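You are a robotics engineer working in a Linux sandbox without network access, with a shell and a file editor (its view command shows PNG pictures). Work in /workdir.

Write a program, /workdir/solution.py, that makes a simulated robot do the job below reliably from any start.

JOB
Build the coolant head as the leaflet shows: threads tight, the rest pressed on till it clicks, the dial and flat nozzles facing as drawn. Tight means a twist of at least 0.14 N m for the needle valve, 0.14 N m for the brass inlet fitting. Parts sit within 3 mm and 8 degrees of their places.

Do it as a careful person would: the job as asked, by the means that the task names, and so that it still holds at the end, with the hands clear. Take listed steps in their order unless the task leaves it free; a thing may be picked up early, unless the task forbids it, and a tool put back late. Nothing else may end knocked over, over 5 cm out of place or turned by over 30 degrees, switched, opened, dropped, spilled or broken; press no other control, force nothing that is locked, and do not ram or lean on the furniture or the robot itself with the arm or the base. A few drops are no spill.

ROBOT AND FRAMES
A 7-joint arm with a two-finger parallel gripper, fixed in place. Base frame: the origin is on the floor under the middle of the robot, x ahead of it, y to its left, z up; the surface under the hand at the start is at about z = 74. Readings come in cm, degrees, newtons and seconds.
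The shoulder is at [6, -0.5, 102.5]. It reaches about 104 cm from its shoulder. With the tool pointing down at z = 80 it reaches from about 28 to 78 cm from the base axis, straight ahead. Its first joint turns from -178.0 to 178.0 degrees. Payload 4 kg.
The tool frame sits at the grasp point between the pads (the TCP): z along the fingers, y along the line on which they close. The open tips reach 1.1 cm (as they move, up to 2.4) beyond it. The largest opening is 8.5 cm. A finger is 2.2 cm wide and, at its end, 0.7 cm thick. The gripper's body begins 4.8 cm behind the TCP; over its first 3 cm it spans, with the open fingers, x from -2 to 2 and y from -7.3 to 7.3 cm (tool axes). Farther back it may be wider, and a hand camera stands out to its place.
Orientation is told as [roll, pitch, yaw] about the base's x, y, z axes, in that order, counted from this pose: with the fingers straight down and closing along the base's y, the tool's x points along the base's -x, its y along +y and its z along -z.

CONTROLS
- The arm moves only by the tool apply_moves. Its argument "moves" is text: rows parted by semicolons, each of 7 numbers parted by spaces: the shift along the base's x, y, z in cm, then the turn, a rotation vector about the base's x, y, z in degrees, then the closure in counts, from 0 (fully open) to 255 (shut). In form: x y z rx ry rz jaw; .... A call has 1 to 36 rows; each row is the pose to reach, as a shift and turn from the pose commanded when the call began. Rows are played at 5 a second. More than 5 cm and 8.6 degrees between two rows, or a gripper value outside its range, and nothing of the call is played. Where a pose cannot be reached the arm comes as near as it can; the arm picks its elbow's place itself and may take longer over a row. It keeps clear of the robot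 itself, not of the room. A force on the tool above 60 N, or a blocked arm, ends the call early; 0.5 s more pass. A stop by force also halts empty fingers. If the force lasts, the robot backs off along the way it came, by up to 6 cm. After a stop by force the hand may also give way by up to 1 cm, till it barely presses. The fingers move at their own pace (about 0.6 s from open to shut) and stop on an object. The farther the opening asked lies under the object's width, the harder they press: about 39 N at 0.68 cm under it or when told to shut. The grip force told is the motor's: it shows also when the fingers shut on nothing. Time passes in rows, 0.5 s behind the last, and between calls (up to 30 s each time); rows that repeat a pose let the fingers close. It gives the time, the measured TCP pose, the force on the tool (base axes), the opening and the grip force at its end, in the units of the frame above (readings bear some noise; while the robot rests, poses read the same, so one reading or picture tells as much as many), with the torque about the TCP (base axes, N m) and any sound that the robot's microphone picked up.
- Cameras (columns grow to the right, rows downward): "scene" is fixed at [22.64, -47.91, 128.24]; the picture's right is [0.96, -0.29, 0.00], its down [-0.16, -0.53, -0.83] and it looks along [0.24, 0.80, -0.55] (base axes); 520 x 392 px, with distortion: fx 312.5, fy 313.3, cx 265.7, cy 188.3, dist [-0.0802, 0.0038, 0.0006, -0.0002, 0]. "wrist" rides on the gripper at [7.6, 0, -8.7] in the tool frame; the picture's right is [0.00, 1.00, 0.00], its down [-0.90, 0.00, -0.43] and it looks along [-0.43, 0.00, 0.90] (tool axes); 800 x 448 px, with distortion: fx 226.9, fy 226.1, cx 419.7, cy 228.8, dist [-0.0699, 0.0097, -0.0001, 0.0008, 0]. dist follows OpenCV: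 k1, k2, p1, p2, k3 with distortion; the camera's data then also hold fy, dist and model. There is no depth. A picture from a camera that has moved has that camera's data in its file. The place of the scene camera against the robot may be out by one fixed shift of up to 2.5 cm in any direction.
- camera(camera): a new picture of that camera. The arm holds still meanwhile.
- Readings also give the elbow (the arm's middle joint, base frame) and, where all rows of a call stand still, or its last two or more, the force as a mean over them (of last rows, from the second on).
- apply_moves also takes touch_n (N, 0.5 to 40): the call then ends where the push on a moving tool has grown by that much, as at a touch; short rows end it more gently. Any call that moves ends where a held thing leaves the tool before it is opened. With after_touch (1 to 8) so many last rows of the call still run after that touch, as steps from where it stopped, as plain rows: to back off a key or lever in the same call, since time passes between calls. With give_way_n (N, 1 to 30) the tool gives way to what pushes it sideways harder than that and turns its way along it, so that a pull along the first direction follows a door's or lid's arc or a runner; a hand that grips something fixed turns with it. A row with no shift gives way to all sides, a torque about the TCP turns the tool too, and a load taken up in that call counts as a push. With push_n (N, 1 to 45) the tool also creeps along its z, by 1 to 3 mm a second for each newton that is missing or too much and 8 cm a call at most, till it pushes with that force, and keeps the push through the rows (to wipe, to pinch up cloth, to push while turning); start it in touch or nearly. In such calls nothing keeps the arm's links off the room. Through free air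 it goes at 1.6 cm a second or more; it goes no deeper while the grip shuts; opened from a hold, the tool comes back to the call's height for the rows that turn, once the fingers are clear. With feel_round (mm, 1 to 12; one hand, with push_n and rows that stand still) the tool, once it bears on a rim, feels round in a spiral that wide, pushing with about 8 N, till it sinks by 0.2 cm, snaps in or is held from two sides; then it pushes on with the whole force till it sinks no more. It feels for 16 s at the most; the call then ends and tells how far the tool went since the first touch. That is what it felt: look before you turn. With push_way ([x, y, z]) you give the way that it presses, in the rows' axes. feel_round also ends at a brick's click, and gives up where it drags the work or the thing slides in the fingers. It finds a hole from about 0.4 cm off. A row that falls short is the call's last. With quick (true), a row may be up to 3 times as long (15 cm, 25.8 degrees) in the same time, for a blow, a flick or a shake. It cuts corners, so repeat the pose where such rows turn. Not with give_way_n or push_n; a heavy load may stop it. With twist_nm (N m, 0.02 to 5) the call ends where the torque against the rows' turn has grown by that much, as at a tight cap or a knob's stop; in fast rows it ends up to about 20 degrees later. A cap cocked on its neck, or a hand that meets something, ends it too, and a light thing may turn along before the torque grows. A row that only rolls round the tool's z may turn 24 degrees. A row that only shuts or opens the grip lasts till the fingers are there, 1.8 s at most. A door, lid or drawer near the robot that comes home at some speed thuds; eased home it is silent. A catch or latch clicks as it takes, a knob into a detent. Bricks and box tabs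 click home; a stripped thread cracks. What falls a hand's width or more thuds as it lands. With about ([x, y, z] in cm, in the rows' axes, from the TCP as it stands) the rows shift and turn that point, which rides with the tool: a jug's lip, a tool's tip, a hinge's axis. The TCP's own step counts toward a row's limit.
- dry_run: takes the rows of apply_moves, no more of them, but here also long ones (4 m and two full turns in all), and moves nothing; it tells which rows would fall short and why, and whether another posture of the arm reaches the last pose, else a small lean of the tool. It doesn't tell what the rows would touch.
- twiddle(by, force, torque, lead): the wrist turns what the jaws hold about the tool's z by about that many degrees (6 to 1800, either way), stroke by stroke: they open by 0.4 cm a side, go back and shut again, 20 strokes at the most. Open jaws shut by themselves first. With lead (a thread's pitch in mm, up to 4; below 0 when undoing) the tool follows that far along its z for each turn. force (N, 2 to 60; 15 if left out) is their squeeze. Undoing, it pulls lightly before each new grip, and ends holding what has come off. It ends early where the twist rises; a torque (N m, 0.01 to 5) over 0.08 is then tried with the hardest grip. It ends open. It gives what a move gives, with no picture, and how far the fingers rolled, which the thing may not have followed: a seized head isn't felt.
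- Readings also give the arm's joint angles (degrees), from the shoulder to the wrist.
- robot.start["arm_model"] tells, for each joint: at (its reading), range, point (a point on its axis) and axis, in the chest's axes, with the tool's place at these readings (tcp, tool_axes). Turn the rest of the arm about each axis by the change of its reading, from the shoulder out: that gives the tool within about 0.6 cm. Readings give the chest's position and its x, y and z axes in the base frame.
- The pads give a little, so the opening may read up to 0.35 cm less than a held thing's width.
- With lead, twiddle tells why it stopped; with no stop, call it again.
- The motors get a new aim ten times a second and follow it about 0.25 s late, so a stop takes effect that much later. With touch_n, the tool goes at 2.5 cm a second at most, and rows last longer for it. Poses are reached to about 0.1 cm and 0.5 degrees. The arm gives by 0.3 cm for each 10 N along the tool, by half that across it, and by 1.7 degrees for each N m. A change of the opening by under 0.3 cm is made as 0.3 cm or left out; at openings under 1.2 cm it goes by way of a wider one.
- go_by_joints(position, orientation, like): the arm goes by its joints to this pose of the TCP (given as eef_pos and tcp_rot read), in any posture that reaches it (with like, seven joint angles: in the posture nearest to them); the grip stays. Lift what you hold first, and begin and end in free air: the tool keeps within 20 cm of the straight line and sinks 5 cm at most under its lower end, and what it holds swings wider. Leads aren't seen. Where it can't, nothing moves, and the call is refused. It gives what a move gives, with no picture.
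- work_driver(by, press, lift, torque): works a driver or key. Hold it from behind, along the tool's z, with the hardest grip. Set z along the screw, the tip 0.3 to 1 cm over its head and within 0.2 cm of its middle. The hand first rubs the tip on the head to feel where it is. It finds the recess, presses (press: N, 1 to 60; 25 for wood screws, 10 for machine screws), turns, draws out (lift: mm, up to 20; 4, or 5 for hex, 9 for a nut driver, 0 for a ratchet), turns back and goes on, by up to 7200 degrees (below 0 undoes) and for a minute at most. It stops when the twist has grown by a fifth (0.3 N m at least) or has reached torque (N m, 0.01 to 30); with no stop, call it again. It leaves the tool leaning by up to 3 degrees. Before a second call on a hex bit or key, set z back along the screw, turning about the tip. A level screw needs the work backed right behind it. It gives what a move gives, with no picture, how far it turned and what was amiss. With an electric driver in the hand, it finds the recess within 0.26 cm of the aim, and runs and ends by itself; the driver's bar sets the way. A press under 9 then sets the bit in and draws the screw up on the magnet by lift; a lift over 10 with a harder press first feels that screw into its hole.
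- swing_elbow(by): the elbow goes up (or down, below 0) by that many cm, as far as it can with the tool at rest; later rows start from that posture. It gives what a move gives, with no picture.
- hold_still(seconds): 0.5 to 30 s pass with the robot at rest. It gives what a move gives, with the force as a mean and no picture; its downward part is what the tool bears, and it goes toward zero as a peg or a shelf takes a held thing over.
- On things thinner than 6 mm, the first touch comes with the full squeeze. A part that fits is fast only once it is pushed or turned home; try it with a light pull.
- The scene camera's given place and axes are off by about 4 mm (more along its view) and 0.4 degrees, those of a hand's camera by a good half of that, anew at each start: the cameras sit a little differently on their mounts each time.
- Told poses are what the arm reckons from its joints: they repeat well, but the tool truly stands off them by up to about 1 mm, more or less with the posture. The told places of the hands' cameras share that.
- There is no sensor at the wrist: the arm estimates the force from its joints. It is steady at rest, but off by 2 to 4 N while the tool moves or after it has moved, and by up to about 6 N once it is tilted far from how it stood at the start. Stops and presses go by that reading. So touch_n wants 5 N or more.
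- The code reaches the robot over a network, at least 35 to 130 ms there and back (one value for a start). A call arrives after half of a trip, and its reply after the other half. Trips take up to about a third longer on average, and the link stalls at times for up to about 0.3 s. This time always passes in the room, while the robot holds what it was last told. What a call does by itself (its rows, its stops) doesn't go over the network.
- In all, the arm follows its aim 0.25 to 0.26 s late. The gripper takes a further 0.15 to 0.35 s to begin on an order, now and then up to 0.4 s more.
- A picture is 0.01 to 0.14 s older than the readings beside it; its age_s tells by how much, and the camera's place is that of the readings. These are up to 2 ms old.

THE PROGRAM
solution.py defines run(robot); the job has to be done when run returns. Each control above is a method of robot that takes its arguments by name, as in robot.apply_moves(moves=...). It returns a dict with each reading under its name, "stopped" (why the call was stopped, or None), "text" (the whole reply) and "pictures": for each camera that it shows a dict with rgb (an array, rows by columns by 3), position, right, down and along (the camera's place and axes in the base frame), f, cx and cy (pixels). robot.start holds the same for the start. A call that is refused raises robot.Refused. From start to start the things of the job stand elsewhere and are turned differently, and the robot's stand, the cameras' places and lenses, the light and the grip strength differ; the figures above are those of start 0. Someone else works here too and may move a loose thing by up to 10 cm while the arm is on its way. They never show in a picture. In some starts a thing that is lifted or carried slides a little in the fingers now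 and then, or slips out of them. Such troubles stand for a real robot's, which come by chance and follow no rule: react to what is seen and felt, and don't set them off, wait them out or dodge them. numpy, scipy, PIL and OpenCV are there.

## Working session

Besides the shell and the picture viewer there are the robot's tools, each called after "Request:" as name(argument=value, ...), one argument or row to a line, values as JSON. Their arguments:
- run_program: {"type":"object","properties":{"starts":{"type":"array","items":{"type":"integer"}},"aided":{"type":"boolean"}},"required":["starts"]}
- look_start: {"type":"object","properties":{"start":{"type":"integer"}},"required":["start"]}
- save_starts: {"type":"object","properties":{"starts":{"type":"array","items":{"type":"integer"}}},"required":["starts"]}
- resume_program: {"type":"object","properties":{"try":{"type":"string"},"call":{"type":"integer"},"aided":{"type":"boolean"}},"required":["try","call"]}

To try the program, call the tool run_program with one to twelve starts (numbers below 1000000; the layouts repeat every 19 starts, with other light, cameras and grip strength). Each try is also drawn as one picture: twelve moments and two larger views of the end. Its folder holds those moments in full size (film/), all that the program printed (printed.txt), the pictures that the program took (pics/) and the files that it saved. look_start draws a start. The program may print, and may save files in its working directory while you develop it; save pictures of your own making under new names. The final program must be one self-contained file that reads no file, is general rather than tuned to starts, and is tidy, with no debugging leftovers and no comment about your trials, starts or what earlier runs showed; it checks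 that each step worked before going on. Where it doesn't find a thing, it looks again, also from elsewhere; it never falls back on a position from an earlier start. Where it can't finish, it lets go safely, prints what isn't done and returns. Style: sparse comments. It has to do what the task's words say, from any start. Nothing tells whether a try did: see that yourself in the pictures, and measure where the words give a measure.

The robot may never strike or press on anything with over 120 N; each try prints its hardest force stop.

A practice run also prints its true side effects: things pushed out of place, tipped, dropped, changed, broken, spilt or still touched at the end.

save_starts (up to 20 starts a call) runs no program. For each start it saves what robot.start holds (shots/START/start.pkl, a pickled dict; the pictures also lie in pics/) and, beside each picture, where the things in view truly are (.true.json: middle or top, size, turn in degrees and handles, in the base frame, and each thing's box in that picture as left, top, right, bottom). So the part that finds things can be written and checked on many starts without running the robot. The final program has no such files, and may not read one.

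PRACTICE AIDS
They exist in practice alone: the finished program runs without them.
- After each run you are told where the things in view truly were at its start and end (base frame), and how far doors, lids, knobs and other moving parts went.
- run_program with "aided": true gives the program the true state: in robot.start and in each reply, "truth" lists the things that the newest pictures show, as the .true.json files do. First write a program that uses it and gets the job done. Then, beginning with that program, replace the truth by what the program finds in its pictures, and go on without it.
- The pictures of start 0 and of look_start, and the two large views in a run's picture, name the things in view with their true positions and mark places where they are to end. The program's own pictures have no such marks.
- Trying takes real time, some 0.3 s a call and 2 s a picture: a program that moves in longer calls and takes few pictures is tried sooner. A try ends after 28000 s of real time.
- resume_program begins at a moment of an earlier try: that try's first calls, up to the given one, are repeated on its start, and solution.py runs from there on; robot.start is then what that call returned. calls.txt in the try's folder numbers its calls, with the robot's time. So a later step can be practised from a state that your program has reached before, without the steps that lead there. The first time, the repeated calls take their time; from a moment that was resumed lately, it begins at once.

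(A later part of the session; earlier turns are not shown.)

```bash
cd /workdir && cat src/a_geom.py src/b_view.py
```

```text
"""Builds the coolant head: valves, inlet, stopper and gauge, hoses, nozzles."""
import contextlib
import functools
import itertools
import re

import cv2
import numpy as np
from scipy import ndimage
from scipy.optimize import least_squares, linear_sum_assignment
from scipy.spatial import ConvexHull
from scipy.spatial.transform import Rotation

# ---------------------------------------------------------------- geometry (cm, degrees)

X, Y, Z = np.eye(3)
FINGERS_DOWN = np.diag([-1.0, 1.0, -1.0])
FULL_GAP = 8.5
LENS = np.array([7.6, 0.0, -8.7])
BENCH_TOP = 74.0


def unit(v):
    return np.asarray(v, float) / np.linalg.norm(v)


def spin(rotvec):
    return Rotation.from_rotvec(rotvec, degrees=True).as_matrix()


def rotvec(R):
    return Rotation.from_matrix(R).as_rotvec(degrees=True)


def heading(az):
    return np.array([np.cos(np.radians(az)), np.sin(np.radians(az)), 0.0])


def azimuth(v):
    return float(np.degrees(np.arctan2(v[1], v[0])))


def wrap(a):
    return (a + 180.0) % 360.0 - 180.0


def angle(a, b):
    return float(np.degrees(np.arccos(np.clip(unit(a) @ unit(b), -1, 1))))


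def turn_between(a, b):
    return float(np.degrees(np.arccos(np.clip((np.sum(a * b) - 1) / 2, -1, 1))))


def apart(a, b):
    return float(np.hypot(a[0] - b[0], a[1] - b[1]))


def aim(az, tilt=0.0, bank=0.0):
    """Tool axes with the camera on the side az; tilt swings the fingers towards az."""
    return spin(Z * az) @ spin(X * bank) @ spin(-Y * tilt) @ np.diag([1.0, -1.0, -1.0])


class Pose:
    def __init__(self, R, p):
        self.R, self.p = np.asarray(R, float), np.asarray(p, float)

    def __call__(self, points):
        return np.asarray(points, float) @ self.R.T + self.p

    def __mul__(self, other):
        return Pose(self.R @ other.R, self(other.p))

    def __add__(self, shift):
        return Pose(self.R, self.p + shift)

    def __sub__(self, shift):
        return Pose(self.R, self.p - shift)

    def inv(self):
        return Pose(self.R.T, -self.R.T @ self.p)

    def turned(self, vec, about):
        R = spin(vec)
        return Pose(R @ self.R, R @ (self.p - about) + about)


def ring(r, z, n=20):
    a = np.arange(n) * 2 * np.pi / n
    return np.c_[r * np.cos(a), r * np.sin(a), np.full(n, z)]


def lathe(*profile):
    return np.vstack([ring(r, z) for z, r in profile])


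def box(xs, ys, zs):
    return np.array(list(itertools.product(xs, ys, zs)), float)


def slab(*levels):
    """A box that may taper, from two levels of x0, x1, y0, y1, z."""
    return np.vstack([box(level[:2], level[2:4], level[4:]) for level in levels])


def skin(solid, step):
    """Points over the surface of a slab."""
    corners = solid.reshape(2, 2, 2, 3)
    shares = [np.linspace(0, 1, int(np.linalg.norm(np.diff(corners, axis=k), axis=-1).max() / step) + 2) for k in range(3)]
    points = np.einsum("ai,bj,ck,ijkx->abcx", *[np.c_[1 - s, s] for s in shares], corners)
    outer = np.ones(points.shape[:3], bool)
    outer[1:-1, 1:-1, 1:-1] = False
    return points[outer]


# ---------------------------------------------------------------- the kit and the gripper

RED, BRASS, ORANGE, BLUE, DARK, PALE, BENCH = range(7)


class Kind:
    """A part as convex pieces; z runs up its axis from the end that goes in, x is its wide way.

    Lying on the bench its axis dips by lean, and it is gripped over the stretch zone, where it is width wide.
    Standing, it is gripped from crown upwards. It is home when depth deep in its seat.
    """

    def __init__(self, name, pieces, colour, zone, width, crown, depth, lean=0.0, flat=False):
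        self.name, self.pieces, self.colour, self.crown = name, pieces, colour, crown
        self.zone, self.width, self.depth, self.lean, self.flat = zone, width, depth, lean, flat
        self.points = np.vstack([v for _, v in pieces])
        self.length = self.points[:, 2].max()
        self.middle = Z * self.length / 2
        self.colours = sorted({c for c, _ in pieces})
        self.mark = Z * np.mean([v[:, 2].mean() for c, v in pieces if c == colour])

    def turn_needed(self, yaw):
        """The turn that makes it face as drawn when it stands at this yaw in its seat."""
        return self.flat * (wrap(-2 * yaw) / 2 if self in NOZZLES else wrap(-yaw))

    def surface(self):
        edges = np.vstack([v[ConvexHull(v).simplices[:, pair]] for _, v in self.pieces for pair in ([0, 1], [1, 2], [0, 2])])
        points = np.linspace(edges[:, 0], edges[:, 1], 20).reshape(-1, 3)
        return points[np.unique(np.round(points / 0.2), axis=0, return_index=True)[1]]


def hose(size, balls):
    pieces = [(ORANGE, PEG), (ORANGE, lathe((1.6, 1.0), (3.0, 1.0)))]
    for z in 3.0 + 1.45 * np.arange(balls):
        pieces.append((BLUE, lathe((z, .75), (z + .3, 1.03), (z + .6, 1.03), (z + 1.0, .85), (z + 1.4, .55))))
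    top = 3.0 + 1.45 * balls
    pieces.append((BLUE, lathe((top - .1, .75), (top + .05, .75))))
    pieces.append((BLUE, lathe((top, .55), (top + .8, .55), (top + .9, .47))))
    return Kind(f"{size} hose", pieces, BLUE, (top - 2.55, top - 0.9), 2.0, top - 2.8, 1.6)


def nozzle(style, pieces, lean, flat=False):
    socket = (ORANGE, lathe((0, 1.03), (1.3, 1.03)))
    return Kind(f"{style} nozzle", [socket] + pieces, ORANGE, (-1.0, 1.3), 2.06, 0.0, 0.9, lean, flat)


def flare(half):
    return [(ORANGE, np.vstack([ring(1.0, 1.3), box((-half, half), (-.22, .22), (3.8,))]))]


PEG = lathe((0, .45), (.12, .55), (1.6, .55))
THREAD = (BRASS, lathe((0, .42), (.12, .53), (1.2, .53)))
DIAL = lathe((-1.1, 2.1), (1.1, 2.1))[:, [0, 2, 1]] + 5.0 * Z
VALVE = Kind("needle valve", [THREAD, (BRASS, lathe((1.2, .85), (1.95, .85))), (BRASS, lathe((1.95, .35), (2.6, .35))),
                              (RED, lathe((2.55, 1.3), (4.2, 1.3)))], RED, (2.55, 4.2), 2.6, 2.6, 1.2, -14.0)
INLET = Kind("inlet fitting", [THREAD, (BRASS, lathe((1.2, 1.3), (2.4, 1.3))),
                               (BRASS, lathe((2.4, .68), (5.05, .68), (5.2, .6)))], BRASS, (3.4, 5.1), 1.45, 1.65, 1.2)
STOPPER = Kind("stopper", [(DARK, PEG), (DARK, lathe((1.6, 1.0), (3.1, 1.0)))], DARK, (2.0, 3.3), 2.0, 2.0, 1.6)
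GAUGE = Kind("pressure gauge", [(BRASS, PEG), (BRASS, lathe((1.6, .76), (3.0, .76))), (DARK, DIAL)],
             BRASS, (4.1, 5.9), 4.2, 4.2, 1.6, flat=True)
HOSES = [hose("stub", 2), hose("short", 4), hose("medium", 6), hose("long", 8)]
NOZZLES = [nozzle("needle", [(ORANGE, lathe((1.3, 1.03), (2.2, .3))), (PALE, lathe((2.2, .14), (5.2, .14)))], 12.0),
           nozzle("round", [(ORANGE, lathe((1.3, 1.03), (3.3, .38)))], 16.0),
           nozzle("flat", flare(1.25), 16.0, True),
           nozzle("fan", flare(2.4), 16.0, True)]
KIT = [VALVE] * 4 + [INLET, STOPPER, GAUGE] + HOSES + NOZZLES


def resting(kind, x, y, az, lean, ground, roll=0.0):
    """Pose of a part on the ground, its mark at x, y and its axis towards az, dipping by lean."""
    R = spin(Z * az) @ spin(Y * lean) @ np.array([[0.0, 0, 1], [1, 0, 0], [0, 1, 0]]) @ spin(Z * roll)
    return dropped(kind, Pose(R, np.array([x, y, 0.0]) - R @ kind.mark), ground)


def lies(pose):
    return abs(pose.R[2, 2]) < 0.75


def dropped(kind, pose, ground):
    return pose + Z * (ground - pose(kind.points)[:, 2].min())


def ways_to_lie(kind):
    """The lean and roll with which a part can lie: a valve also level on its knob, the gauge also on its rim."""
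    return [(kind.lean, 0)] + {VALVE: [(0.0, 0)], GAUGE: [(-18.0, 90)]}.get(kind, [])


class Fixture:
    """A drilled block; the origin is the middle of its top and y runs along it."""

    def __init__(self, size, holes, extras=()):
        width, length, self.height = size
        self.holes = np.array([(x, y, 0.0) for x, y, _ in holes])
        self.radii = [r for _, _, r in holes]
        self.solids = [box((-width / 2, width / 2), (-length / 2, length / 2), (-self.height, 0)), *extras]


ROW = 8.1 - 5.4 * np.arange(5)
MANIFOLD = Fixture((8.2, 31.6, 3.42), [(0, 13.5, .58)] + [(-2.3, y, .58) for y in ROW[:4]] + [(-2.3, ROW[4], .96)]
                   + [(2.3, y, .96) for y in ROW],
                   [box((-3, 3), (15.8 * end, 18 * end), (-3.42, -3.05)) for end in (1, -1)]
                   + [lathe((-3.1, .5), (-2.65, .5)) + [x, y, 0] for x in (-1.8, 1.8) for y in (-16.9, 16.9)])
VALVE_BLOCK = Fixture((11, 16, 2.4), [(x, y, .62) for x in (-3, 3) for y in (-5.5, 0, 5.5)])
HOSE_BLOCK = Fixture((6, 25, 2.4), [(0, y, .62) for y in 4.8 * np.arange(-2, 3)])


def tip_reach(gap):
    return float(np.sqrt(5.75 ** 2 - (gap / 2 - 0.55) ** 2) - 3.3)


def hand_pieces(gap):
    """The gripper as slabs in the tool frame: the fingers' ends, then their links and the palm, then the rest."""
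    h, t = gap / 2, tip_reach(gap)
    knuckle = 6.25 + 0.12 * gap
    finger = [slab((-1.1, 1.1, h, h + .72, t), (-1.1, 1.1, h, h + .72, t - 3.75)),
              slab((-.8, .8, h + .5, h + 1.15, t - 1.0), (-1.0, 1.0, h + .3, h + 1.3, t - 3.9)),
              slab((-1.2, 1.2, h + .3, h + 1.3, t - 3.6), (-1.4, 1.4, h + .2, h + 3.1, t - 4.6)),
              slab((-1.4, 1.4, h + .2, h + 3.1, t - 4.6), (-1.5, 1.5, h + .2, h + 3.3, t - 5.6)),
              slab((-1.4, 1.4, h + 2.0, h + 3.1, t - 5.0), (-1.5, 1.5, knuckle - 2, knuckle, -6.5)),
              slab((-1.5, 1.5, knuckle - 3, knuckle, -6.5), (-1.5, 1.5, 2.0, knuckle, -8.6)),
              slab((-2.0, 2.0, h + .2, h + 1.3, t - 4.0), (-2.0, 2.0, .7, 2.0, -7.7))]
    return [v * [1, side, 1] for v in finger for side in (1, -1)] + [
        slab((-2.0, 2.0, -2.2, 2.2, -5.35), (-3.7, 3.7, -4.0, 4.0, -9.0)),
        slab((-3.8, 3.8, -3.8, 3.8, -9.0), (-3.8, 3.8, -3.8, 3.8, -21.0)),
        slab((-5.4, -3.0, -1.6, 1.6, -7.7), (-5.4, -3.0, -1.6, 1.6, -11.5)),
        slab((6.2, 9.0, -1.4, 1.4, -8.1), (3.5, 10.2, -1.4, 1.4, -12.5)),
        slab((3.0, 8.3, -4.6, 4.6, -13.6), (3.0, 8.3, -4.6, 4.6, -16.8)),
        slab((-4.0, 4.0, -4.0, 4.0, -21.0), (-4.8, 4.8, -4.8, 4.8, -35.0))]


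@functools.lru_cache(maxsize=None)
def hand_skin(gap):
    """Surface points of the fingers' ends, and of the rest of the gripper."""
    pieces = hand_pieces(gap)
    return (np.vstack([skin(v, 0.3) for v in pieces[:4]]),
            np.vstack([skin(v, 0.7) for v in pieces[4:14]] + [skin(v, 1.2) for v in pieces[14:]]))


# ---------------------------------------------------------------- pictures

def ramp(v, low, high):
    return np.clip((v - low) / (high - low), 0, 1)


def chroma(rgb):
    im = cv2.GaussianBlur(rgb.astype(np.float32), (0, 0), 0.6) + 6
    return np.log(im[..., 0] / im[..., 1]), np.log(im[..., 1] / im[..., 2]), im.mean(-1)


def disc(radius):
    return cv2.getStructuringElement(cv2.MORPH_ELLIPSE, (2 * radius + 1,) * 2)


def peaks(image, least, radius):
    """Indices of the local maxima above a level, highest first."""
    i, j = np.nonzero((image > least) & (image == cv2.dilate(image, disc(radius))))
    order = np.argsort(-image[i, j])
    return i[order], j[order]


class Eye:
    """What has been learnt about a camera: its seat on the mount and the bench's colour in it."""

    def __init__(self):
        self.shift, self.turn, self.bench = np.zeros(3), np.zeros(3), None

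    def learn_bench(self, views):
        found = []
        for view in views:
            u, v, grey = (image[::3, ::3] for image in chroma(view.rgb))
            wood = (u > .09) & (u < .36) & (v > .1) & (v < .4) & (grey > 50)
            found.append(np.c_[u[wood], v[wood], grey[wood]])
        self.bench = np.median(np.vstack(found), 0)


class View:
    def __init__(self, picture, eye, tool=None, gap=FULL_GAP):
        self.rgb, self.eye, self.tool, self.gap = np.asarray(picture["rgb"]), eye, tool, gap
        axes = np.array([picture[k] for k in ("right", "down", "along")]).T
        self.told = Pose(Rotation.from_matrix(axes).as_matrix(), picture["position"])
        self.focal = np.array([picture["f"], picture.get("fy", picture["f"])])
        self.centre = np.array([picture["cx"], picture["cy"]])
        self.dist = np.array(picture.get("dist", np.zeros(5)), float)
        self.size = np.array(self.rgb.shape[1::-1])
        self.reseat()

    def reseat(self):
        self.cam = self.told * Pose(spin(self.eye.turn), self.eye.shift)

    def project(self, points, cam=None):
        cam = cam or self.cam
        q = (np.asarray(points, float) - cam.p) @ cam.R
        xy = q[..., :2] / np.maximum(q[..., 2:], 1e-3)
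        xy *= np.minimum(1, 4 / np.maximum(np.linalg.norm(xy, axis=-1, keepdims=True), 1e-9))
        x, y = xy[..., 0], xy[..., 1]
        k1, k2, p1, p2, k3 = self.dist
        r = x * x + y * y
        g = 1 + r * (k1 + r * (k2 + r * k3))
        bent = np.stack([x * g + 2 * p1 * x * y + p2 * (r + 2 * x * x), y * g + p1 * (r + 2 * y * y) + 2 * p2 * x * y], -1)
        return bent * self.focal + self.centre

    def on_plane(self, uv, z):
        K = np.array([[self.focal[0], 0, self.centre[0]], [0, self.focal[1], self.centre[1]], [0, 0, 1]])
        xy = cv2.undistortPoints(np.asarray(uv, float).reshape(-1, 1, 2), K, self.dist)[:, 0]
        rays = np.c_[xy, np.ones(len(xy))] @ self.cam.R.T
        return self.cam.p + rays * (z - self.cam.p[2]) / np.minimum(rays[:, 2:], -1e-3)

    def sample(self, image, points):
        uv = self.project(points)
        return ndimage.map_coordinates(image, [uv[..., 1], uv[..., 0]], np.float32, order=1, mode="nearest")

    def scale(self, point):
        """Pixels per cm at a point."""
        return self.focal[0] / np.linalg.norm(point - self.cam.p, axis=-1)

    def cover(self, solids, grow=0):
        """Mask of the pixels that convex solids cover."""
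        mask = np.zeros(self.rgb.shape[:2], np.uint8)
        for solid in solids:
            mesh = skin(solid, 1.5) if len(solid) == 8 else solid
            mesh = mesh[(mesh - self.cam.p) @ self.cam.R[:, 2] > 0.5]
            if len(mesh) > 2:
                cv2.fillConvexPoly(mask, cv2.convexHull(np.round(self.project(mesh) * 8).astype(np.int32)), 1, 8, 3)
        return (cv2.dilate(mask, disc(grow)) if grow else mask) > 0

    def hand(self):
        return self.cover([self.tool(v) for v in hand_pieces(self.gap)[:15]], 4)

    def shows(self, points, rim=6):
        uv = np.round(self.project(points)).astype(int)
        inside = ((uv >= rim) & (uv < self.size - rim)).all(-1)
        uv = np.clip(uv, 0, self.size - 1)
        return inside & ~self.hand[uv[..., 1], uv[..., 0]]

    def light(self):
        return self.rgb[..., 1].astype(np.uint16) + self.rgb[..., 2] + 20

    def maps(self):
        """How much each pixel looks like each of the kit's colours, and like the bench, from 0 to 255."""
        u, v, grey = chroma(self.rgb)
        u, v, grey = u - self.eye.bench[0], v - self.eye.bench[1], grey / self.eye.bench[2]
        sheen = ramp(np.maximum(u, v), .06, .16) * ramp(self.rgb[..., 1] / np.float32(self.eye.bench[2]), .8, 1.1)
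        u, v = u * (1 + sheen), v * (1 + sheen)
        reddish = ramp(.27 * u - v, -.06, .06)
        yellowish = ramp(.32 * v + .12 - u, -.06, .06)
        unblue = ramp(v, -.5, -.36)
        warmth = (u + v + .38) * grey
        black = ramp(-grey, -.8, -.55) * ramp(-warmth, -.17, -.06) * unblue * ramp(-u, -.2, -.1)
        return np.uint8(0.5 + 255 * np.stack([
            ramp(u, .15, .65) * reddish,
            ramp(v, .08, .36) * yellowish,
            ramp(u, .1, .42) * (1 - reddish) * (1 - yellowish),
            ramp(-v, .28, .6),
            np.maximum(black, cv2.dilate(black, disc(1)) * ramp(-grey, -.75, -.5)),
            ramp(-(u + v), .1, .26) * unblue * ramp(-u, 0, .06) * ramp(grey, .55, .8),
            ramp(-np.hypot(u, v), -.15, -.08) * ramp(grey, .25, .38)], -1))

    def colour(self, which, window=np.s_[:, :]):
        return self.maps[window][..., which] / np.float32(255)

    def spots(self, z, step=0.2):
        """Dark round spots on a bright ground, as points in the plane z."""
        span = np.arange(-42, 42, step)
        grid = [self.cam.p[0], self.cam.p[1], z] + np.stack(np.meshgrid(span, span, [0.0]), -1)[:, :, 0]
        light = np.log(np.maximum(self.sample(self.light, grid), 20))
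        hoop = disc(7) - np.pad(disc(6), 1)
        depth = cv2.erode(cv2.GaussianBlur(light, (0, 0), 0.8), hoop) - cv2.GaussianBlur(light, (0, 0), 2.2)
        found = grid[peaks(depth, 0.12, 8)]
        return found[self.shows(found)][:60]

    def hole(self, point, radius):
        """The pixel at the middle of a dark circle near a point, if its edge is seen all round."""
        spokes = ring(1.0, 0.0, 32)
        if not self.shows(point + 1.4 * radius * spokes).all() or unit(self.cam.p - point)[2] < 0.55:
            return None
        span = np.arange(-.6, .61, .06)
        tries = point + np.stack(np.meshgrid(span, span, [0.0]), -1).reshape(-1, 1, 3)
        edge = np.log(self.sample(self.light, tries + spokes * (radius + .13)) / self.sample(self.light, tries + spokes * (radius - .13)))
        score = np.minimum(edge, 0.4).mean(1)
        if not score.max() > 0.15:
            return None
        point, radii = tries[score.argmax(), 0], radius + np.arange(-.25, .251, .01)
        basis = np.c_[spokes[:, :2], np.ones(32)]
        for _ in range(2):
            rise = np.maximum(np.gradient(self.sample(self.light, point + spokes[:, None] * radii[:, None]), axis=1), 0) ** 3
            found = rise @ radii / (rise.sum(1) + 1e-9)
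            circle = np.linalg.lstsq(basis, found, rcond=None)[0]
            point = point + [circle[0], circle[1], 0]
        return self.project(point) if np.std(basis @ circle - found) < 0.04 else None


class Patch:
    """A window of a view, round some points, in which a drawn part is compared with the picture.

    Pale pixels within the solids dial count as the gauge's; what is below ground is not drawn.
    Between the fingers a part is in deep shade, where orange passes for red and steel is not pale.
    """

    def __init__(self, view, kind, points, hidden, dial, held=False, ground=0.0):
        self.view, self.kind, self.ground = view, kind, ground
        uv, self.scale = view.project(points), view.scale(points.mean(0))
        self.low = np.clip(np.floor(uv.min(0) - 0.9 * self.scale - 2), 0, view.size - 2).astype(int)
        high = np.clip(np.ceil(uv.max(0) + 0.9 * self.scale + 2), self.low + 2, view.size).astype(int)
        self.step = 2 if self.scale > 14 else 3
        self.shape = tuple(high - self.low)
        window = np.s_[self.low[1]:high[1], self.low[0]:high[0]]
        self.seen = view.colour(kind.colours, window)
        self.weight = np.full(self.seen.shape, self.scale ** -0.5, np.float32)
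        self.weight[view.hand[window]] *= [float(held and c not in (DARK, PALE)) for c in kind.colours]
        self.weight[hidden[window]] = 0
        if PALE in kind.colours:
            self.weight[..., kind.colours.index(PALE)] *= 0.0 if held else 0.5
        if held and ORANGE in kind.colours:
            self.seen[..., 0] += view.colour(RED, window)
        if kind is GAUGE:
            face = view.colour(PALE, window) * view.cover(dial, 2)[window]
            self.seen[..., 1] = np.minimum(self.seen[..., 1] + face, 1)

    def draw(self, pose):
        kind, k = self.kind, self.step
        world = np.maximum(pose(kind.points), [-np.inf, -np.inf, self.ground])
        uv = np.round(((self.view.project(world) - self.low + .5) * k - .5) * 16).astype(np.int32)
        far = np.linalg.norm(world - self.view.cam.p, axis=1)
        ends = np.cumsum([0] + [len(v) for _, v in kind.pieces])
        canvas = np.zeros((self.shape[1] * k, self.shape[0] * k, 3), np.uint8)
        for i in np.argsort([-far[a:b].mean() for a, b in zip(ends, ends[1:])]):
            paint = [255 * (c == kind.colours.index(kind.pieces[i][0])) for c in range(3)]
            cv2.fillConvexPoly(canvas, cv2.convexHull(uv[ends[i]:ends[i + 1]]), paint, cv2.LINE_AA, 4)
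        small = cv2.resize(canvas.astype(np.float32), self.shape, interpolation=cv2.INTER_AREA)
        return cv2.GaussianBlur(small, (0, 0), 0.7)[..., :len(kind.colours)] / 255

    def misfit(self, pose, blur=0.0):
        error = (self.draw(pose) - self.seen) * self.weight
        return (cv2.GaussianBlur(error, (0, 0), blur) if blur else error).ravel()

    def centred(self, pose):
        """The pose moved level to where its drawing lies best on the picture."""
        reach, mark = int(1.3 * self.scale), pose(self.kind.mark)
        worth = np.pad((2 * self.seen - 0.8) * self.weight ** 2, ((reach, reach), (reach, reach), (0, 0)))
        shift = np.array(cv2.minMaxLoc(cv2.matchTemplate(worth, self.draw(pose), cv2.TM_CCORR))[3]) - reach
        return pose + (self.view.on_plane(self.view.project(mark) + shift, mark[2])[0] - mark)

    def sums(self, pose):
        """Overlap of drawing and picture, the drawing, the picture near it, and the drawing were all in sight."""
        drawn = self.draw(pose)
        near = cv2.dilate(drawn.max(-1), disc(int((1.2 if self.kind is STOPPER else 0.5) * self.scale) + 1))[..., None] > 0.3
        d, s = drawn * self.weight, self.seen * self.weight
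        return np.array([(d * s).sum(), (d * d).sum(), (s * s * near).sum(), (drawn * drawn).sum() / self.scale])


class Match:
    """How well pictures bear out a pose: likeness from 0 to 1, the share in sight, and how much it explains."""

    def __init__(self, patches, pose):
        both, drawn, seen, whole = sum((patch.sums(pose) for patch in patches), np.full(4, 1e-6))
        self.pose, self.likeness, self.sight = pose, 2 * both / (drawn + seen + 0.5), drawn / (whole + 0.5)
        self.gain, self.trust = 2 * both - drawn, self.likeness * (1.0 if len(patches) > 1 else 0.85)


def fit(patches, make, start, steps, slack, blurs=(2.0, 0.0)):
    """Gauss-Newton on the parameters of the pose make(); slack is the spread allowed about the start."""
    x, steps, stiff = np.array(start, float), np.array(steps, float), 0.06 / np.array(slack, float)

    def residual(x, blur):
        pose = make(x)
        return np.concatenate([patch.misfit(pose, blur) for patch in patches] + [(x - start) * stiff])

    for blur in blurs:
        r = residual(x, blur)
        for _ in range(8):
            J = np.array([residual(x + d, blur) - residual(x - d, blur) for d in np.diag(steps)], float).T / 2
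            move = np.clip(-np.linalg.solve(J.T @ J + 1e-6 * np.eye(len(x)), J.T @ r), -15, 15)
            tries = [(x + move * steps * f, residual(x + move * steps * f, blur)) for f in (1.6, 1.0, 0.4)]
            new, r_new = min(tries, key=lambda t: t[1] @ t[1])
            if r_new @ r_new >= r @ r:
                break
            x, r = new, r_new
            if np.abs(move).max() < 0.1:
                break
    return Match(patches, make(x))
```

```bash
cd /workdir && cat src/c_arm.py src/e_plan.py src/z_job.py
```

```text
# ---------------------------------------------------------------- the arm

class Trouble(Exception):
    """A step did not work out."""


class Chain:
    """Kinematics from the robot's own description of its joints."""

    def __init__(self, start, tool):
        model = start["arm_model"]
        chest = Pose(np.array(start["chest axes"]).T, start["chest position"])
        self.home, self.limits, self.tool = np.radians(model["at"]), np.radians(model["range"]), tool
        self.points = chest(model["point"])
        self.axes = np.array([unit(chest.R @ a) for a in model["axis"]])
        self.shoulder = np.r_[self.points[0, :2], self.points[1, 2]]
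        joints = [self.shoulder, self.points[3], self.points[5], tool.p]
        self.upper, self.fore, self.palm = np.linalg.norm(np.diff(joints, axis=0), axis=1)

    def forward(self, q):
        """For rows of joint angles: the tool's place and axes, and the joints' places and axes."""
        R, t, points, axes = np.tile(np.eye(3), (len(q), 1, 1)), np.zeros((len(q), 3)), [], []
        for j in range(7):
            points.append(R @ self.points[j] + t)
            axes.append(R @ self.axes[j])
            R = R @ Rotation.from_rotvec(np.outer(q[:, j] - self.home[j], self.axes[j])).as_matrix()
            t = points[-1] - R @ self.points[j]
        return R @ self.tool.p + t, R @ self.tool.R, np.stack(points, 1), np.stack(axes, 1)

    def solve(self, pose, q):
        """Rows of joint angles brought to a pose, and which of them got there."""
        for _ in range(30):
            p, R, points, axes = self.forward(q)
            error = np.c_[(pose.p - p) / 30, Rotation.from_matrix(pose.R @ R.transpose(0, 2, 1)).as_rotvec()]
            there = np.linalg.norm(error, axis=1) < 0.003
            if there.all():
                break
            Jt = np.concatenate([np.cross(axes, p[:, None] - points) / 30, axes], 2)
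            dq = (Jt @ np.linalg.solve(Jt.transpose(0, 2, 1) @ Jt + 1e-3 * np.eye(6), error[..., None]))[..., 0]
            dq *= np.minimum(1, 0.5 / (np.abs(dq).max(1, keepdims=True) + 1e-9))
            q = np.clip(q + dq, self.limits[:, 0] + .06, self.limits[:, 1] - .06)
        return q, there

    def postures(self, poses, near):
        """Joint angles for the first pose from which the others follow, the most comfortable first."""
        spread = np.random.default_rng(0).uniform(-1, 1, (90, 7)) * np.radians([40, 20, 50, 30, 160, 60, 170])
        q = np.vstack([np.radians([azimuth(poses[-1].p - self.shoulder), 35, 0, 85, 0, 60, 0]) + spread, near])
        q[:5, 1:] = np.radians([[45, 0, 80, 0, 55, twist] for twist in (-140, -70, 0, 70, 140)])
        q[:5, 0] = np.radians(azimuth(poses[-1].p - self.shoulder))
        strain = np.zeros(len(q))
        for k, pose in enumerate(poses[::-1]):
            new, there = self.solve(pose, q)
            used = (new - self.limits.mean(1)) / (np.ptp(self.limits, axis=1) / 2)
            strain = np.maximum(strain, (used ** 8).sum(1) + .5 * new[:, 2] ** 2 + .06 * new[:, 4] ** 2
                                + .5 * np.exp(-(new[:, 5] / .25) ** 2) + .15 * (new[:, 5] < 0) + bool(k) * ((new - q) ** 2).sum(1))
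            q, strain = new[there], strain[there]
            if not len(q):
                break
        return q[np.argsort(strain + 0.015 * ((q - near) ** 2).sum(1))]

    def ease(self, pose):
        """Roughly how many degrees the tightest joint has left at a pose."""
        wrist = pose.p - self.palm * pose.R[:, 2]
        span = np.linalg.norm(wrist - self.shoulder)
        if not 20 < span < self.upper + self.fore - 0.3:
            return -99.0
        n = (wrist - self.shoulder) / span
        along = (self.upper ** 2 - self.fore ** 2 + span ** 2) / (2 * span)
        up, side = unit(Z - n * n[2]), unit([n[1], -n[0], 0])
        swing = np.radians([[0], [-20], [20], [-40], [40]])
        uppers = along * n + np.sqrt(self.upper ** 2 - along ** 2) * (np.cos(swing) * up + np.sin(swing) * side)
        fores = (wrist - self.shoulder - uppers) / self.fore
        bend = angle(fores[0], uppers[0])
        flex = np.degrees(np.arccos(np.clip(fores @ pose.R[:, 2], -1, 1)))
        limits = np.degrees(self.limits[:, 1])
        return float(min(limits[5] - flex.min() - 3, limits[3] - bend - 2, (bend - 9) * 1.2))


def between(a, b, step, turn):
    """Poses along the straight way from a to b, without a."""
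    vec = rotvec(b.R @ a.R.T)
    n = int(max(1, np.ceil(np.linalg.norm(b.p - a.p) / step), np.ceil(np.linalg.norm(vec) / turn)))
    return [Pose(spin(vec * k / n) @ a.R, a.p + (b.p - a.p) * k / n) for k in range(1, n + 1)]


def closure(gap):
    return int(round(np.interp(gap, [0, 1.8, 2.66, 4.22, FULL_GAP], [255, 200, 175, 130, 0])))


class Arm:
    """The robot's calls; pose is where the tool is measured to be, goal where it is told to be."""

    def __init__(self, robot):
        self.robot, self.eye, self.clicked, self.pops = robot, Eye(), False, []
        self.note(robot.start)
        self.jaw, self.goal = 0, self.pose
        self.chain = Chain(robot.start, self.pose)

    def note(self, reply):
        R = Rotation.from_euler("xyz", reply["tcp_rot"], degrees=True).as_matrix() @ FINGERS_DOWN
        self.reply, self.pose, self.gap = reply, Pose(R, reply["eef_pos"]), reply["finger_gap"]
        self.joints, self.stopped = np.radians(reply["joint angles"]), reply.get("stopped")
        self.clicked |= bool(re.search("heard.*(snap|click)", reply["text"]))
        self.pops += [self.pose.p] * bool(re.search("heard.*pop", reply["text"]))

    def said(self, phrase):
        return phrase in self.reply["text"].lower()

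    def near(self, pose, shift, turn):
        return np.linalg.norm(pose.p - self.pose.p) < shift and turn_between(pose.R, self.pose.R) < turn

    def play(self, poses, **options):
        """One call of rows; False if it stopped or fell short. A push leaves the aim beyond the tool, so it is reset."""
        rows = [np.r_[pose.p - self.goal.p, rotvec(pose.R @ self.goal.R.T)] for pose in poses]
        moves = "; ".join(" ".join(f"{v:.3f}" for v in row) + f" {self.jaw}" for row in rows)
        self.note(self.robot.apply_moves(moves=moves, **options))
        done = not self.stopped and not self.said("out of reach")
        self.goal = poses[-1] if done else self.pose
        if done and "push_n" in options:
            self.jump(self.pose, self.joints)
        return done

    def slide(self, *way, step=2.0, turn=6.0, **options):
        rows = [row for a, b in zip((self.goal,) + way, way) for row in between(a, b, step, turn)]
        return all(self.play(rows[k:k + 20], **options) for k in range(0, len(rows), 20))

    def settle(self, pose):
        """In free air: takes out what is left between the commanded and the measured pose."""
        for _ in range(2):
            if not self.near(pose, 0.15, 0.8):
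                self.goal = self.pose
                self.slide(pose)
        return self.near(pose, 0.3, 1.6)

    def jump(self, pose, posture):
        angles = Rotation.from_matrix(pose.R @ FINGERS_DOWN).as_euler("xyz", degrees=True)
        try:
            self.note(self.robot.go_by_joints(position=pose.p.tolist(), orientation=angles.tolist(),
                                              like=np.degrees(posture).tolist()))
        except self.robot.Refused:
            self.stopped = None
            return False
        there = not self.stopped and self.near(pose, 0.6, 2.5)
        self.goal = pose if there else self.pose
        return there

    def swing(self, posture, stretch=45.0):
        """Goes straight by the joints, in stretches short enough for the robot not to pick a way of its own."""
        stops = np.linspace(self.joints, posture, int(np.degrees(np.abs(posture - self.joints).max()) / stretch) + 2)[1:]
        return all(self.jump(Pose(R, p), q) or (stretch > 10 and not self.stopped and self.swing(q, stretch / 3))
                   for q, p, R in zip(stops, *self.chain.forward(stops)[:2]))

    def fingers(self, gap):
        if closure(gap) != self.jaw:
            self.jaw = closure(gap)
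            self.play([self.goal] * 3)

    def twiddle(self, **options):
        self.note(self.robot.twiddle(**options))
        self.goal, self.jaw = self.pose, closure(self.gap)
        return abs(self.reply.get("fingers rolled", 0.0))

    def look(self):
        return View(self.robot.camera(camera="wrist")["pictures"]["wrist"], self.eye, self.pose, self.gap)


# ---------------------------------------------------------------- getting about

class Pilot:
    """Moves the hand, and what it holds, clear of everything on the bench."""

    def __init__(self, arm, bench):
        self.arm, self.bench, self.chain = arm, bench, arm.chain
        self.relief = self.outline = None

    def links_clear(self, relief, q):
        joints = self.chain.forward(q)[2]
        line = joints[:, 3, None] + np.linspace(0, 1, 12)[:, None] * (joints[:, 5] - joints[:, 3])[:, None]
        return relief.clear(line[:, :, None] + np.vstack([ring(5.0, 0.0, 8), ring(3.5, -3.5, 6), [-5 * Z]]))

    def postures(self, *poses):
        relief = self.bench.relief()
        return [q for q in self.chain.postures(poses, self.arm.joints)[:30] if self.links_clear(relief, q[None])]

    def line_clear(self, a, b):
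        return self.relief.clear(np.array([pose(self.outline) for pose in [a] + between(a, b, 1.0, 4.0)]))

    def swing_clear(self, a, b):
        """Whether the joints may go straight from one posture to another."""
        q = np.linspace(a, b, int(np.abs(b - a).max() / 0.035) + 2)
        p, R = self.chain.forward(q)[:2]
        return self.links_clear(self.relief, q) and self.relief.clear(self.outline @ R.transpose(0, 2, 1) + p[:, None])

    def exits(self, pose, q):
        """Ways up from a pose into free air, each with the posture at its end. They slant beside something tall."""
        way, inward = [pose], heading(azimuth(self.chain.shoulder - pose.p))
        found, least = [(way, q)], min(6, self.chain.ease(pose) - 2)
        for rise in (2, 2, 3, 3, 4, 5, 6):
            beside = not self.relief.clear(np.maximum(way[-1](self.outline), [-np.inf, -np.inf, self.bench.table + 24]))
            for drift, ease in ((0, least), (0.8, least), (-0.8, least), (0, -10))[beside:]:
                end = way[-1] + rise * (Z + drift * inward)
                new, there = self.chain.solve(end, q[None])
                free = not drift or (self.relief.room(end(self.outline)) > 0.4 if beside else self.line_clear(way[-1], end))
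                if free and there[0] and self.chain.ease(end) >= ease:
                    way, q = way + [end], new[0]
                    found.append((way, q))
                    break
            else:
                break
        return [(way, q) for way, q in found if self.relief.clear(way[-1](self.outline))]

    def through(self, ups, vias, downs):
        up = next((up for up, a in ups if self.swing_clear(a, vias[0])), None)
        down, b = next(((down, b) for down, b in downs if up and self.swing_clear(vias[-1], b)), (None, None))
        return down and (up[1:], [*vias, b], down[::-1])

    def low_route(self, ups, downs):
        """Turns the hand as the joints would on their straight way, but keeps it low and goes in short stretches."""
        a, b = ups[0][1], downs[0][1]
        ends = self.chain.forward(np.array([a, b]))[0]
        q = np.linspace(a, b, 4 * int(max(np.abs(b - a).max() / 0.45, apart(*ends) / 8)) + 9)
        p, R = np.linspace(*ends, len(q)), self.chain.forward(q)[1]
        lack = ndimage.maximum_filter1d(self.relief.lack(self.outline @ R.transpose(0, 2, 1) + p[:, None]).max(1), 9)
        for spare in (1.5, 4.0):
            vias = self.chain.solve(Pose(R[4:-1:4], (p + np.outer(np.maximum(0, lack + spare), Z))[4:-1:4]), q[4:-1:4])[0]
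            route = all(map(self.swing_clear, vias, vias[1:])) and self.through(ups, vias, downs)
            if route:
                return route
        return None

    def route(self, ups, downs):
        """The way up, the postures to pass through, and the way down."""
        for (up, a), (down, b) in sorted(itertools.product(ups, downs), key=lambda pair: len(pair[0][0] + pair[1][0])):
            if self.swing_clear(a, b):
                return up[1:], [b], down[::-1]
        for share, bend in itertools.product((0.5, 0.0, 1.0), ([15, 0, 85, 0, 80], [20, 0, 100, 0, 0], [0, 0, 90, 0, 45])):
            via = ups[0][1] + share * (downs[0][1] - ups[0][1])
            via[1:6] = np.radians(bend) + [0, 0, 0, via[4], 0]
            route = self.through(ups, [via], downs)
            if route:
                return route
        return None

    def travel(self, goal, *then, gap=None):
        """Takes the hand to a pose, opening it to gap, in a posture from which it can go on through the poses then."""
        arm, self.relief = self.arm, self.bench.relief()
        skins = [hand_skin(round(width, 1)) for width in {arm.gap, arm.gap if gap is None else gap}]
        load = [part.held(part.kind.points) for part in self.bench.parts if part.held]
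        self.outline = np.vstack([points[::every] for both in skins for points, every in zip(both, (7, 2))] + load)
        postures, choices = self.postures(goal, *then), []
        if postures and np.abs(postures[0] - arm.joints).max() < 0.4 and arm.near(goal, 8, 20) and self.line_clear(arm.pose, goal):
            return self.follow([], [], [goal], gap)
        for posture in postures:
            choices += [posture] * (len(choices) < 4 and all(np.abs(posture - q).max() > 0.5 for q in choices))
        for plan, posture in itertools.product([self.low_route] * bool(load) + [self.route], choices):
            ups, downs = self.exits(arm.pose, arm.joints), self.exits(goal, posture)
            route = ups and downs and plan(ups, downs)
            if route and self.follow(*route, gap):
                return True
        raise Trouble("there is no clear way for the hand")

    def follow(self, up, postures, down, gap):
        """Goes along a route; False if the robot turns a part of it down."""
        arm = self.arm
        arm.slide(*up)
        if gap is not None and not (up and arm.stopped):
            arm.fingers(gap)
        if (up and arm.stopped) or not all(arm.swing(posture) for posture in postures):
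            if arm.stopped:
                raise Trouble(f"on the way, {arm.stopped}")
            return False
        if not (arm.slide(*down[bool(postures):]) and arm.settle(down[-1])):
            raise Trouble(f"on the way, {arm.stopped or 'the hand fell short'}")
        return True


# ---------------------------------------------------------------- the job

class Job:
    def __init__(self, robot):
        self.arm = Arm(robot)
        self.bench = Bench(self.arm.chain.shoulder, BENCH_TOP)
        self.pilot = Pilot(self.arm, self.bench)
        self.scout, self.planner = Scout(self.pilot), Planner(self.pilot)
        self.hand = Hand(self.scout, self.planner)
        self.steps, self.dragged = [], []

    def lay_out_steps(self):
        """The leaflet's order, with the mouth of each part's seat."""
        ports = [self.bench.manifold * Pose(spin(Z * 90), hole) for hole in MANIFOLD.holes]
        spigots = [port + Z * (kind.length - kind.depth) for port, kind in zip(ports[6:10], HOSES)]
        self.steps = list(zip(KIT, [*ports[1:5], ports[0], ports[5], ports[10], *ports[6:10], *spigots]))

    def loose(self, *kinds):
        return [part for part in self.bench.others() if part.kind in kinds and not part.seat]

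    def undone(self):
        fitted = [part.kind for part in self.bench.parts if part.fast and part.seat]
        return [kind.name for k, kind in enumerate(KIT) if KIT[:k + 1].count(kind) > fitted.count(kind)]

    def move_aside(self, part, grip):
        self.hand.take(part, None, grip)
        self.hand.lay_down()

    def drag_out(self, part, grip):
        """Drags a part away from what it lies against if it offers no fair grip; False if that is not done."""
        kind = part.kind
        if grip and grip.risk < (1.6 if kind in NOZZLES else 3) or not part.lying or self.dragged.count(kind) > 3:
            return False
        way = self.bench.relief(part).bare_round(part.pose(kind.points)) < 2 and self.planner.dragging(part)
        if way:
            self.dragged.append(kind)
            self.hand.drag(part, *way)
            self.scout.find_again(kind, self.steps[KIT.index(kind)][1])
        return bool(way)

    def forestall(self, part):
        """Moves a part now if the parts fitted before it would make it harder to take."""
        step, parts = KIT.index(part.kind), self.bench.parts
        if not any(apart(seat.p, part.middle) < 15 for _, seat in self.steps[:step]):
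            return
        self.bench.parts = [Part(kind, seat - Z * kind.depth) for kind, seat in self.steps[:step]] + self.loose(*KIT[step:])
        later = self.planner.grip(part, self.steps[step][1])
        self.bench.parts = parts
        if not later or later.risk > 1.6:
            now = self.planner.grip(part, None)
            if not self.drag_out(part, now) and now and (not later or now.risk < later.risk - 0.5):
                self.move_aside(part, now)

    def make_room(self, part):
        """Moves a neighbour away from a part that is hemmed in; False if there is none to move."""
        points = part.pose(part.kind.points)[::5]
        gaps = {other: np.linalg.norm(other.pose(other.kind.points)[::5, None, :2] - points[:, :2], axis=-1).min()
                for other in self.loose(*KIT) if other is not part and other.lying}
        for other in sorted(gaps, key=gaps.get):
            grip = self.planner.grip(other, None) if gaps[other] < 4 else None
            if grip and grip.risk < 3:
                self.move_aside(other, grip)
                return True
        return False

    def stray(self):
        """A part that has fallen on to the manifold, with a grip for it."""
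        for part in self.loose(*KIT):
            points = part.pose(part.kind.points)
            floor = self.bench.floor[self.bench.cells(points)]
            if ((points[:, 2] > floor) & (floor > self.bench.table + 3)).any():
                grip = self.planner.grip(part, None)
                if grip:
                    return part, grip
        return None

    def advance(self, kind, seat, troubles):
        """Does the next thing that a step needs."""
        hand = self.hand
        seated = [part for part in self.bench.parts if part.seat is seat]
        if hand.part:
            hand.lay_down()
        elif seated:
            (hand.square_up if seated[0].fast else hand.fasten)(seated[0])
        elif not self.loose(kind) or any(part.lost and part.kind is kind for part in self.bench.parts):
            self.scout.find_again(kind, seat, troubles)
        elif stray := self.stray():
            self.move_aside(*stray)
        else:
            grips = {part: self.planner.grip(part, seat) for part in self.loose(kind)}
            part, grip = min(grips.items(), key=lambda item: item[1].risk + (not item[1].square) if item[1] else np.inf)
            if (not grip or grip.risk > 3) and self.make_room(part) or self.drag_out(part, grip):
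                return
            if not grip:
                self.bench.write_off(part)
                raise Trouble(f"the {kind.name} cannot be gripped")
            hand.take(part, seat, grip)
            if hand.grip.square and hand.as_planned():
                hand.insert(seat)

    def attempt(self, action, *args):
        """Runs an action; if it goes wrong, says so, gets clear and returns False."""
        try:
            action(*args)
            return True
        except (Trouble, ValueError, self.arm.robot.Refused) as trouble:
            print(f"trying again: {trouble}")
            self.hand.back_off()
            return False
        finally:
            self.heed_pops()

    def heed_pops(self):
        """A pop means that a push fit has come out again, so the one nearest to the hand counts as loose."""
        pressed = [part for part in self.bench.parts if part.seat and part.kind not in THREADED]
        while self.arm.pops and pressed:
            place = self.arm.pops.pop()
            min(pressed, key=lambda part: np.linalg.norm(part.pose(Z * part.kind.length) - place)).fast = False

    def fitted(self, seat):
        return next((part for part in self.bench.parts if part.fast and part.seat is seat), None)

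    def complete(self, kind, seat):
        troubles = 0
        for _ in range(40):
            if self.fitted(seat) and abs(self.fitted(seat).askew) < 10:
                return
            troubles += not self.attempt(self.advance, kind, seat, troubles)
            if troubles > 10:
                break
        raise Trouble(f"the {kind.name} could not be fitted")

    def build(self):
        if not any(self.attempt(self.scout.survey, shift) for shift in (0, -8, 8)):
            raise Trouble("the bench could not be surveyed")
        self.lay_out_steps()
        for part in self.loose(*KIT):
            if part in self.bench.parts and not self.hand.part:
                self.attempt(self.forestall, part)
        for _ in range(3):
            for kind, seat in self.steps:
                self.complete(kind, seat)
            flats = [self.fitted(seat) for _, seat in self.steps[:-3:-1]]
            if all(part and self.attempt(self.hand.square_up, part) for part in flats) and not self.undone():
                return
        raise Trouble("the flat nozzles may not face as drawn")

    def withdraw(self):
        for _ in range(3):
            if self.hand.part:
                self.attempt(self.hand.lay_down)
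        if self.hand.part:
            self.attempt(self.hand.set_down_here)
        if self.bench.manifold:
            self.scout.view_round(azimuth(self.bench.manifold.p - self.bench.shoulder) - 30, 47, 10)


def run(robot):
    job = Job(robot)
    try:
        job.build()
    except Exception as trouble:
        print(f"giving up: {trouble}")
    job.withdraw()
    undone = job.undone()
    print("not done: " + ", ".join(undone) if undone else "the coolant head is built")
```

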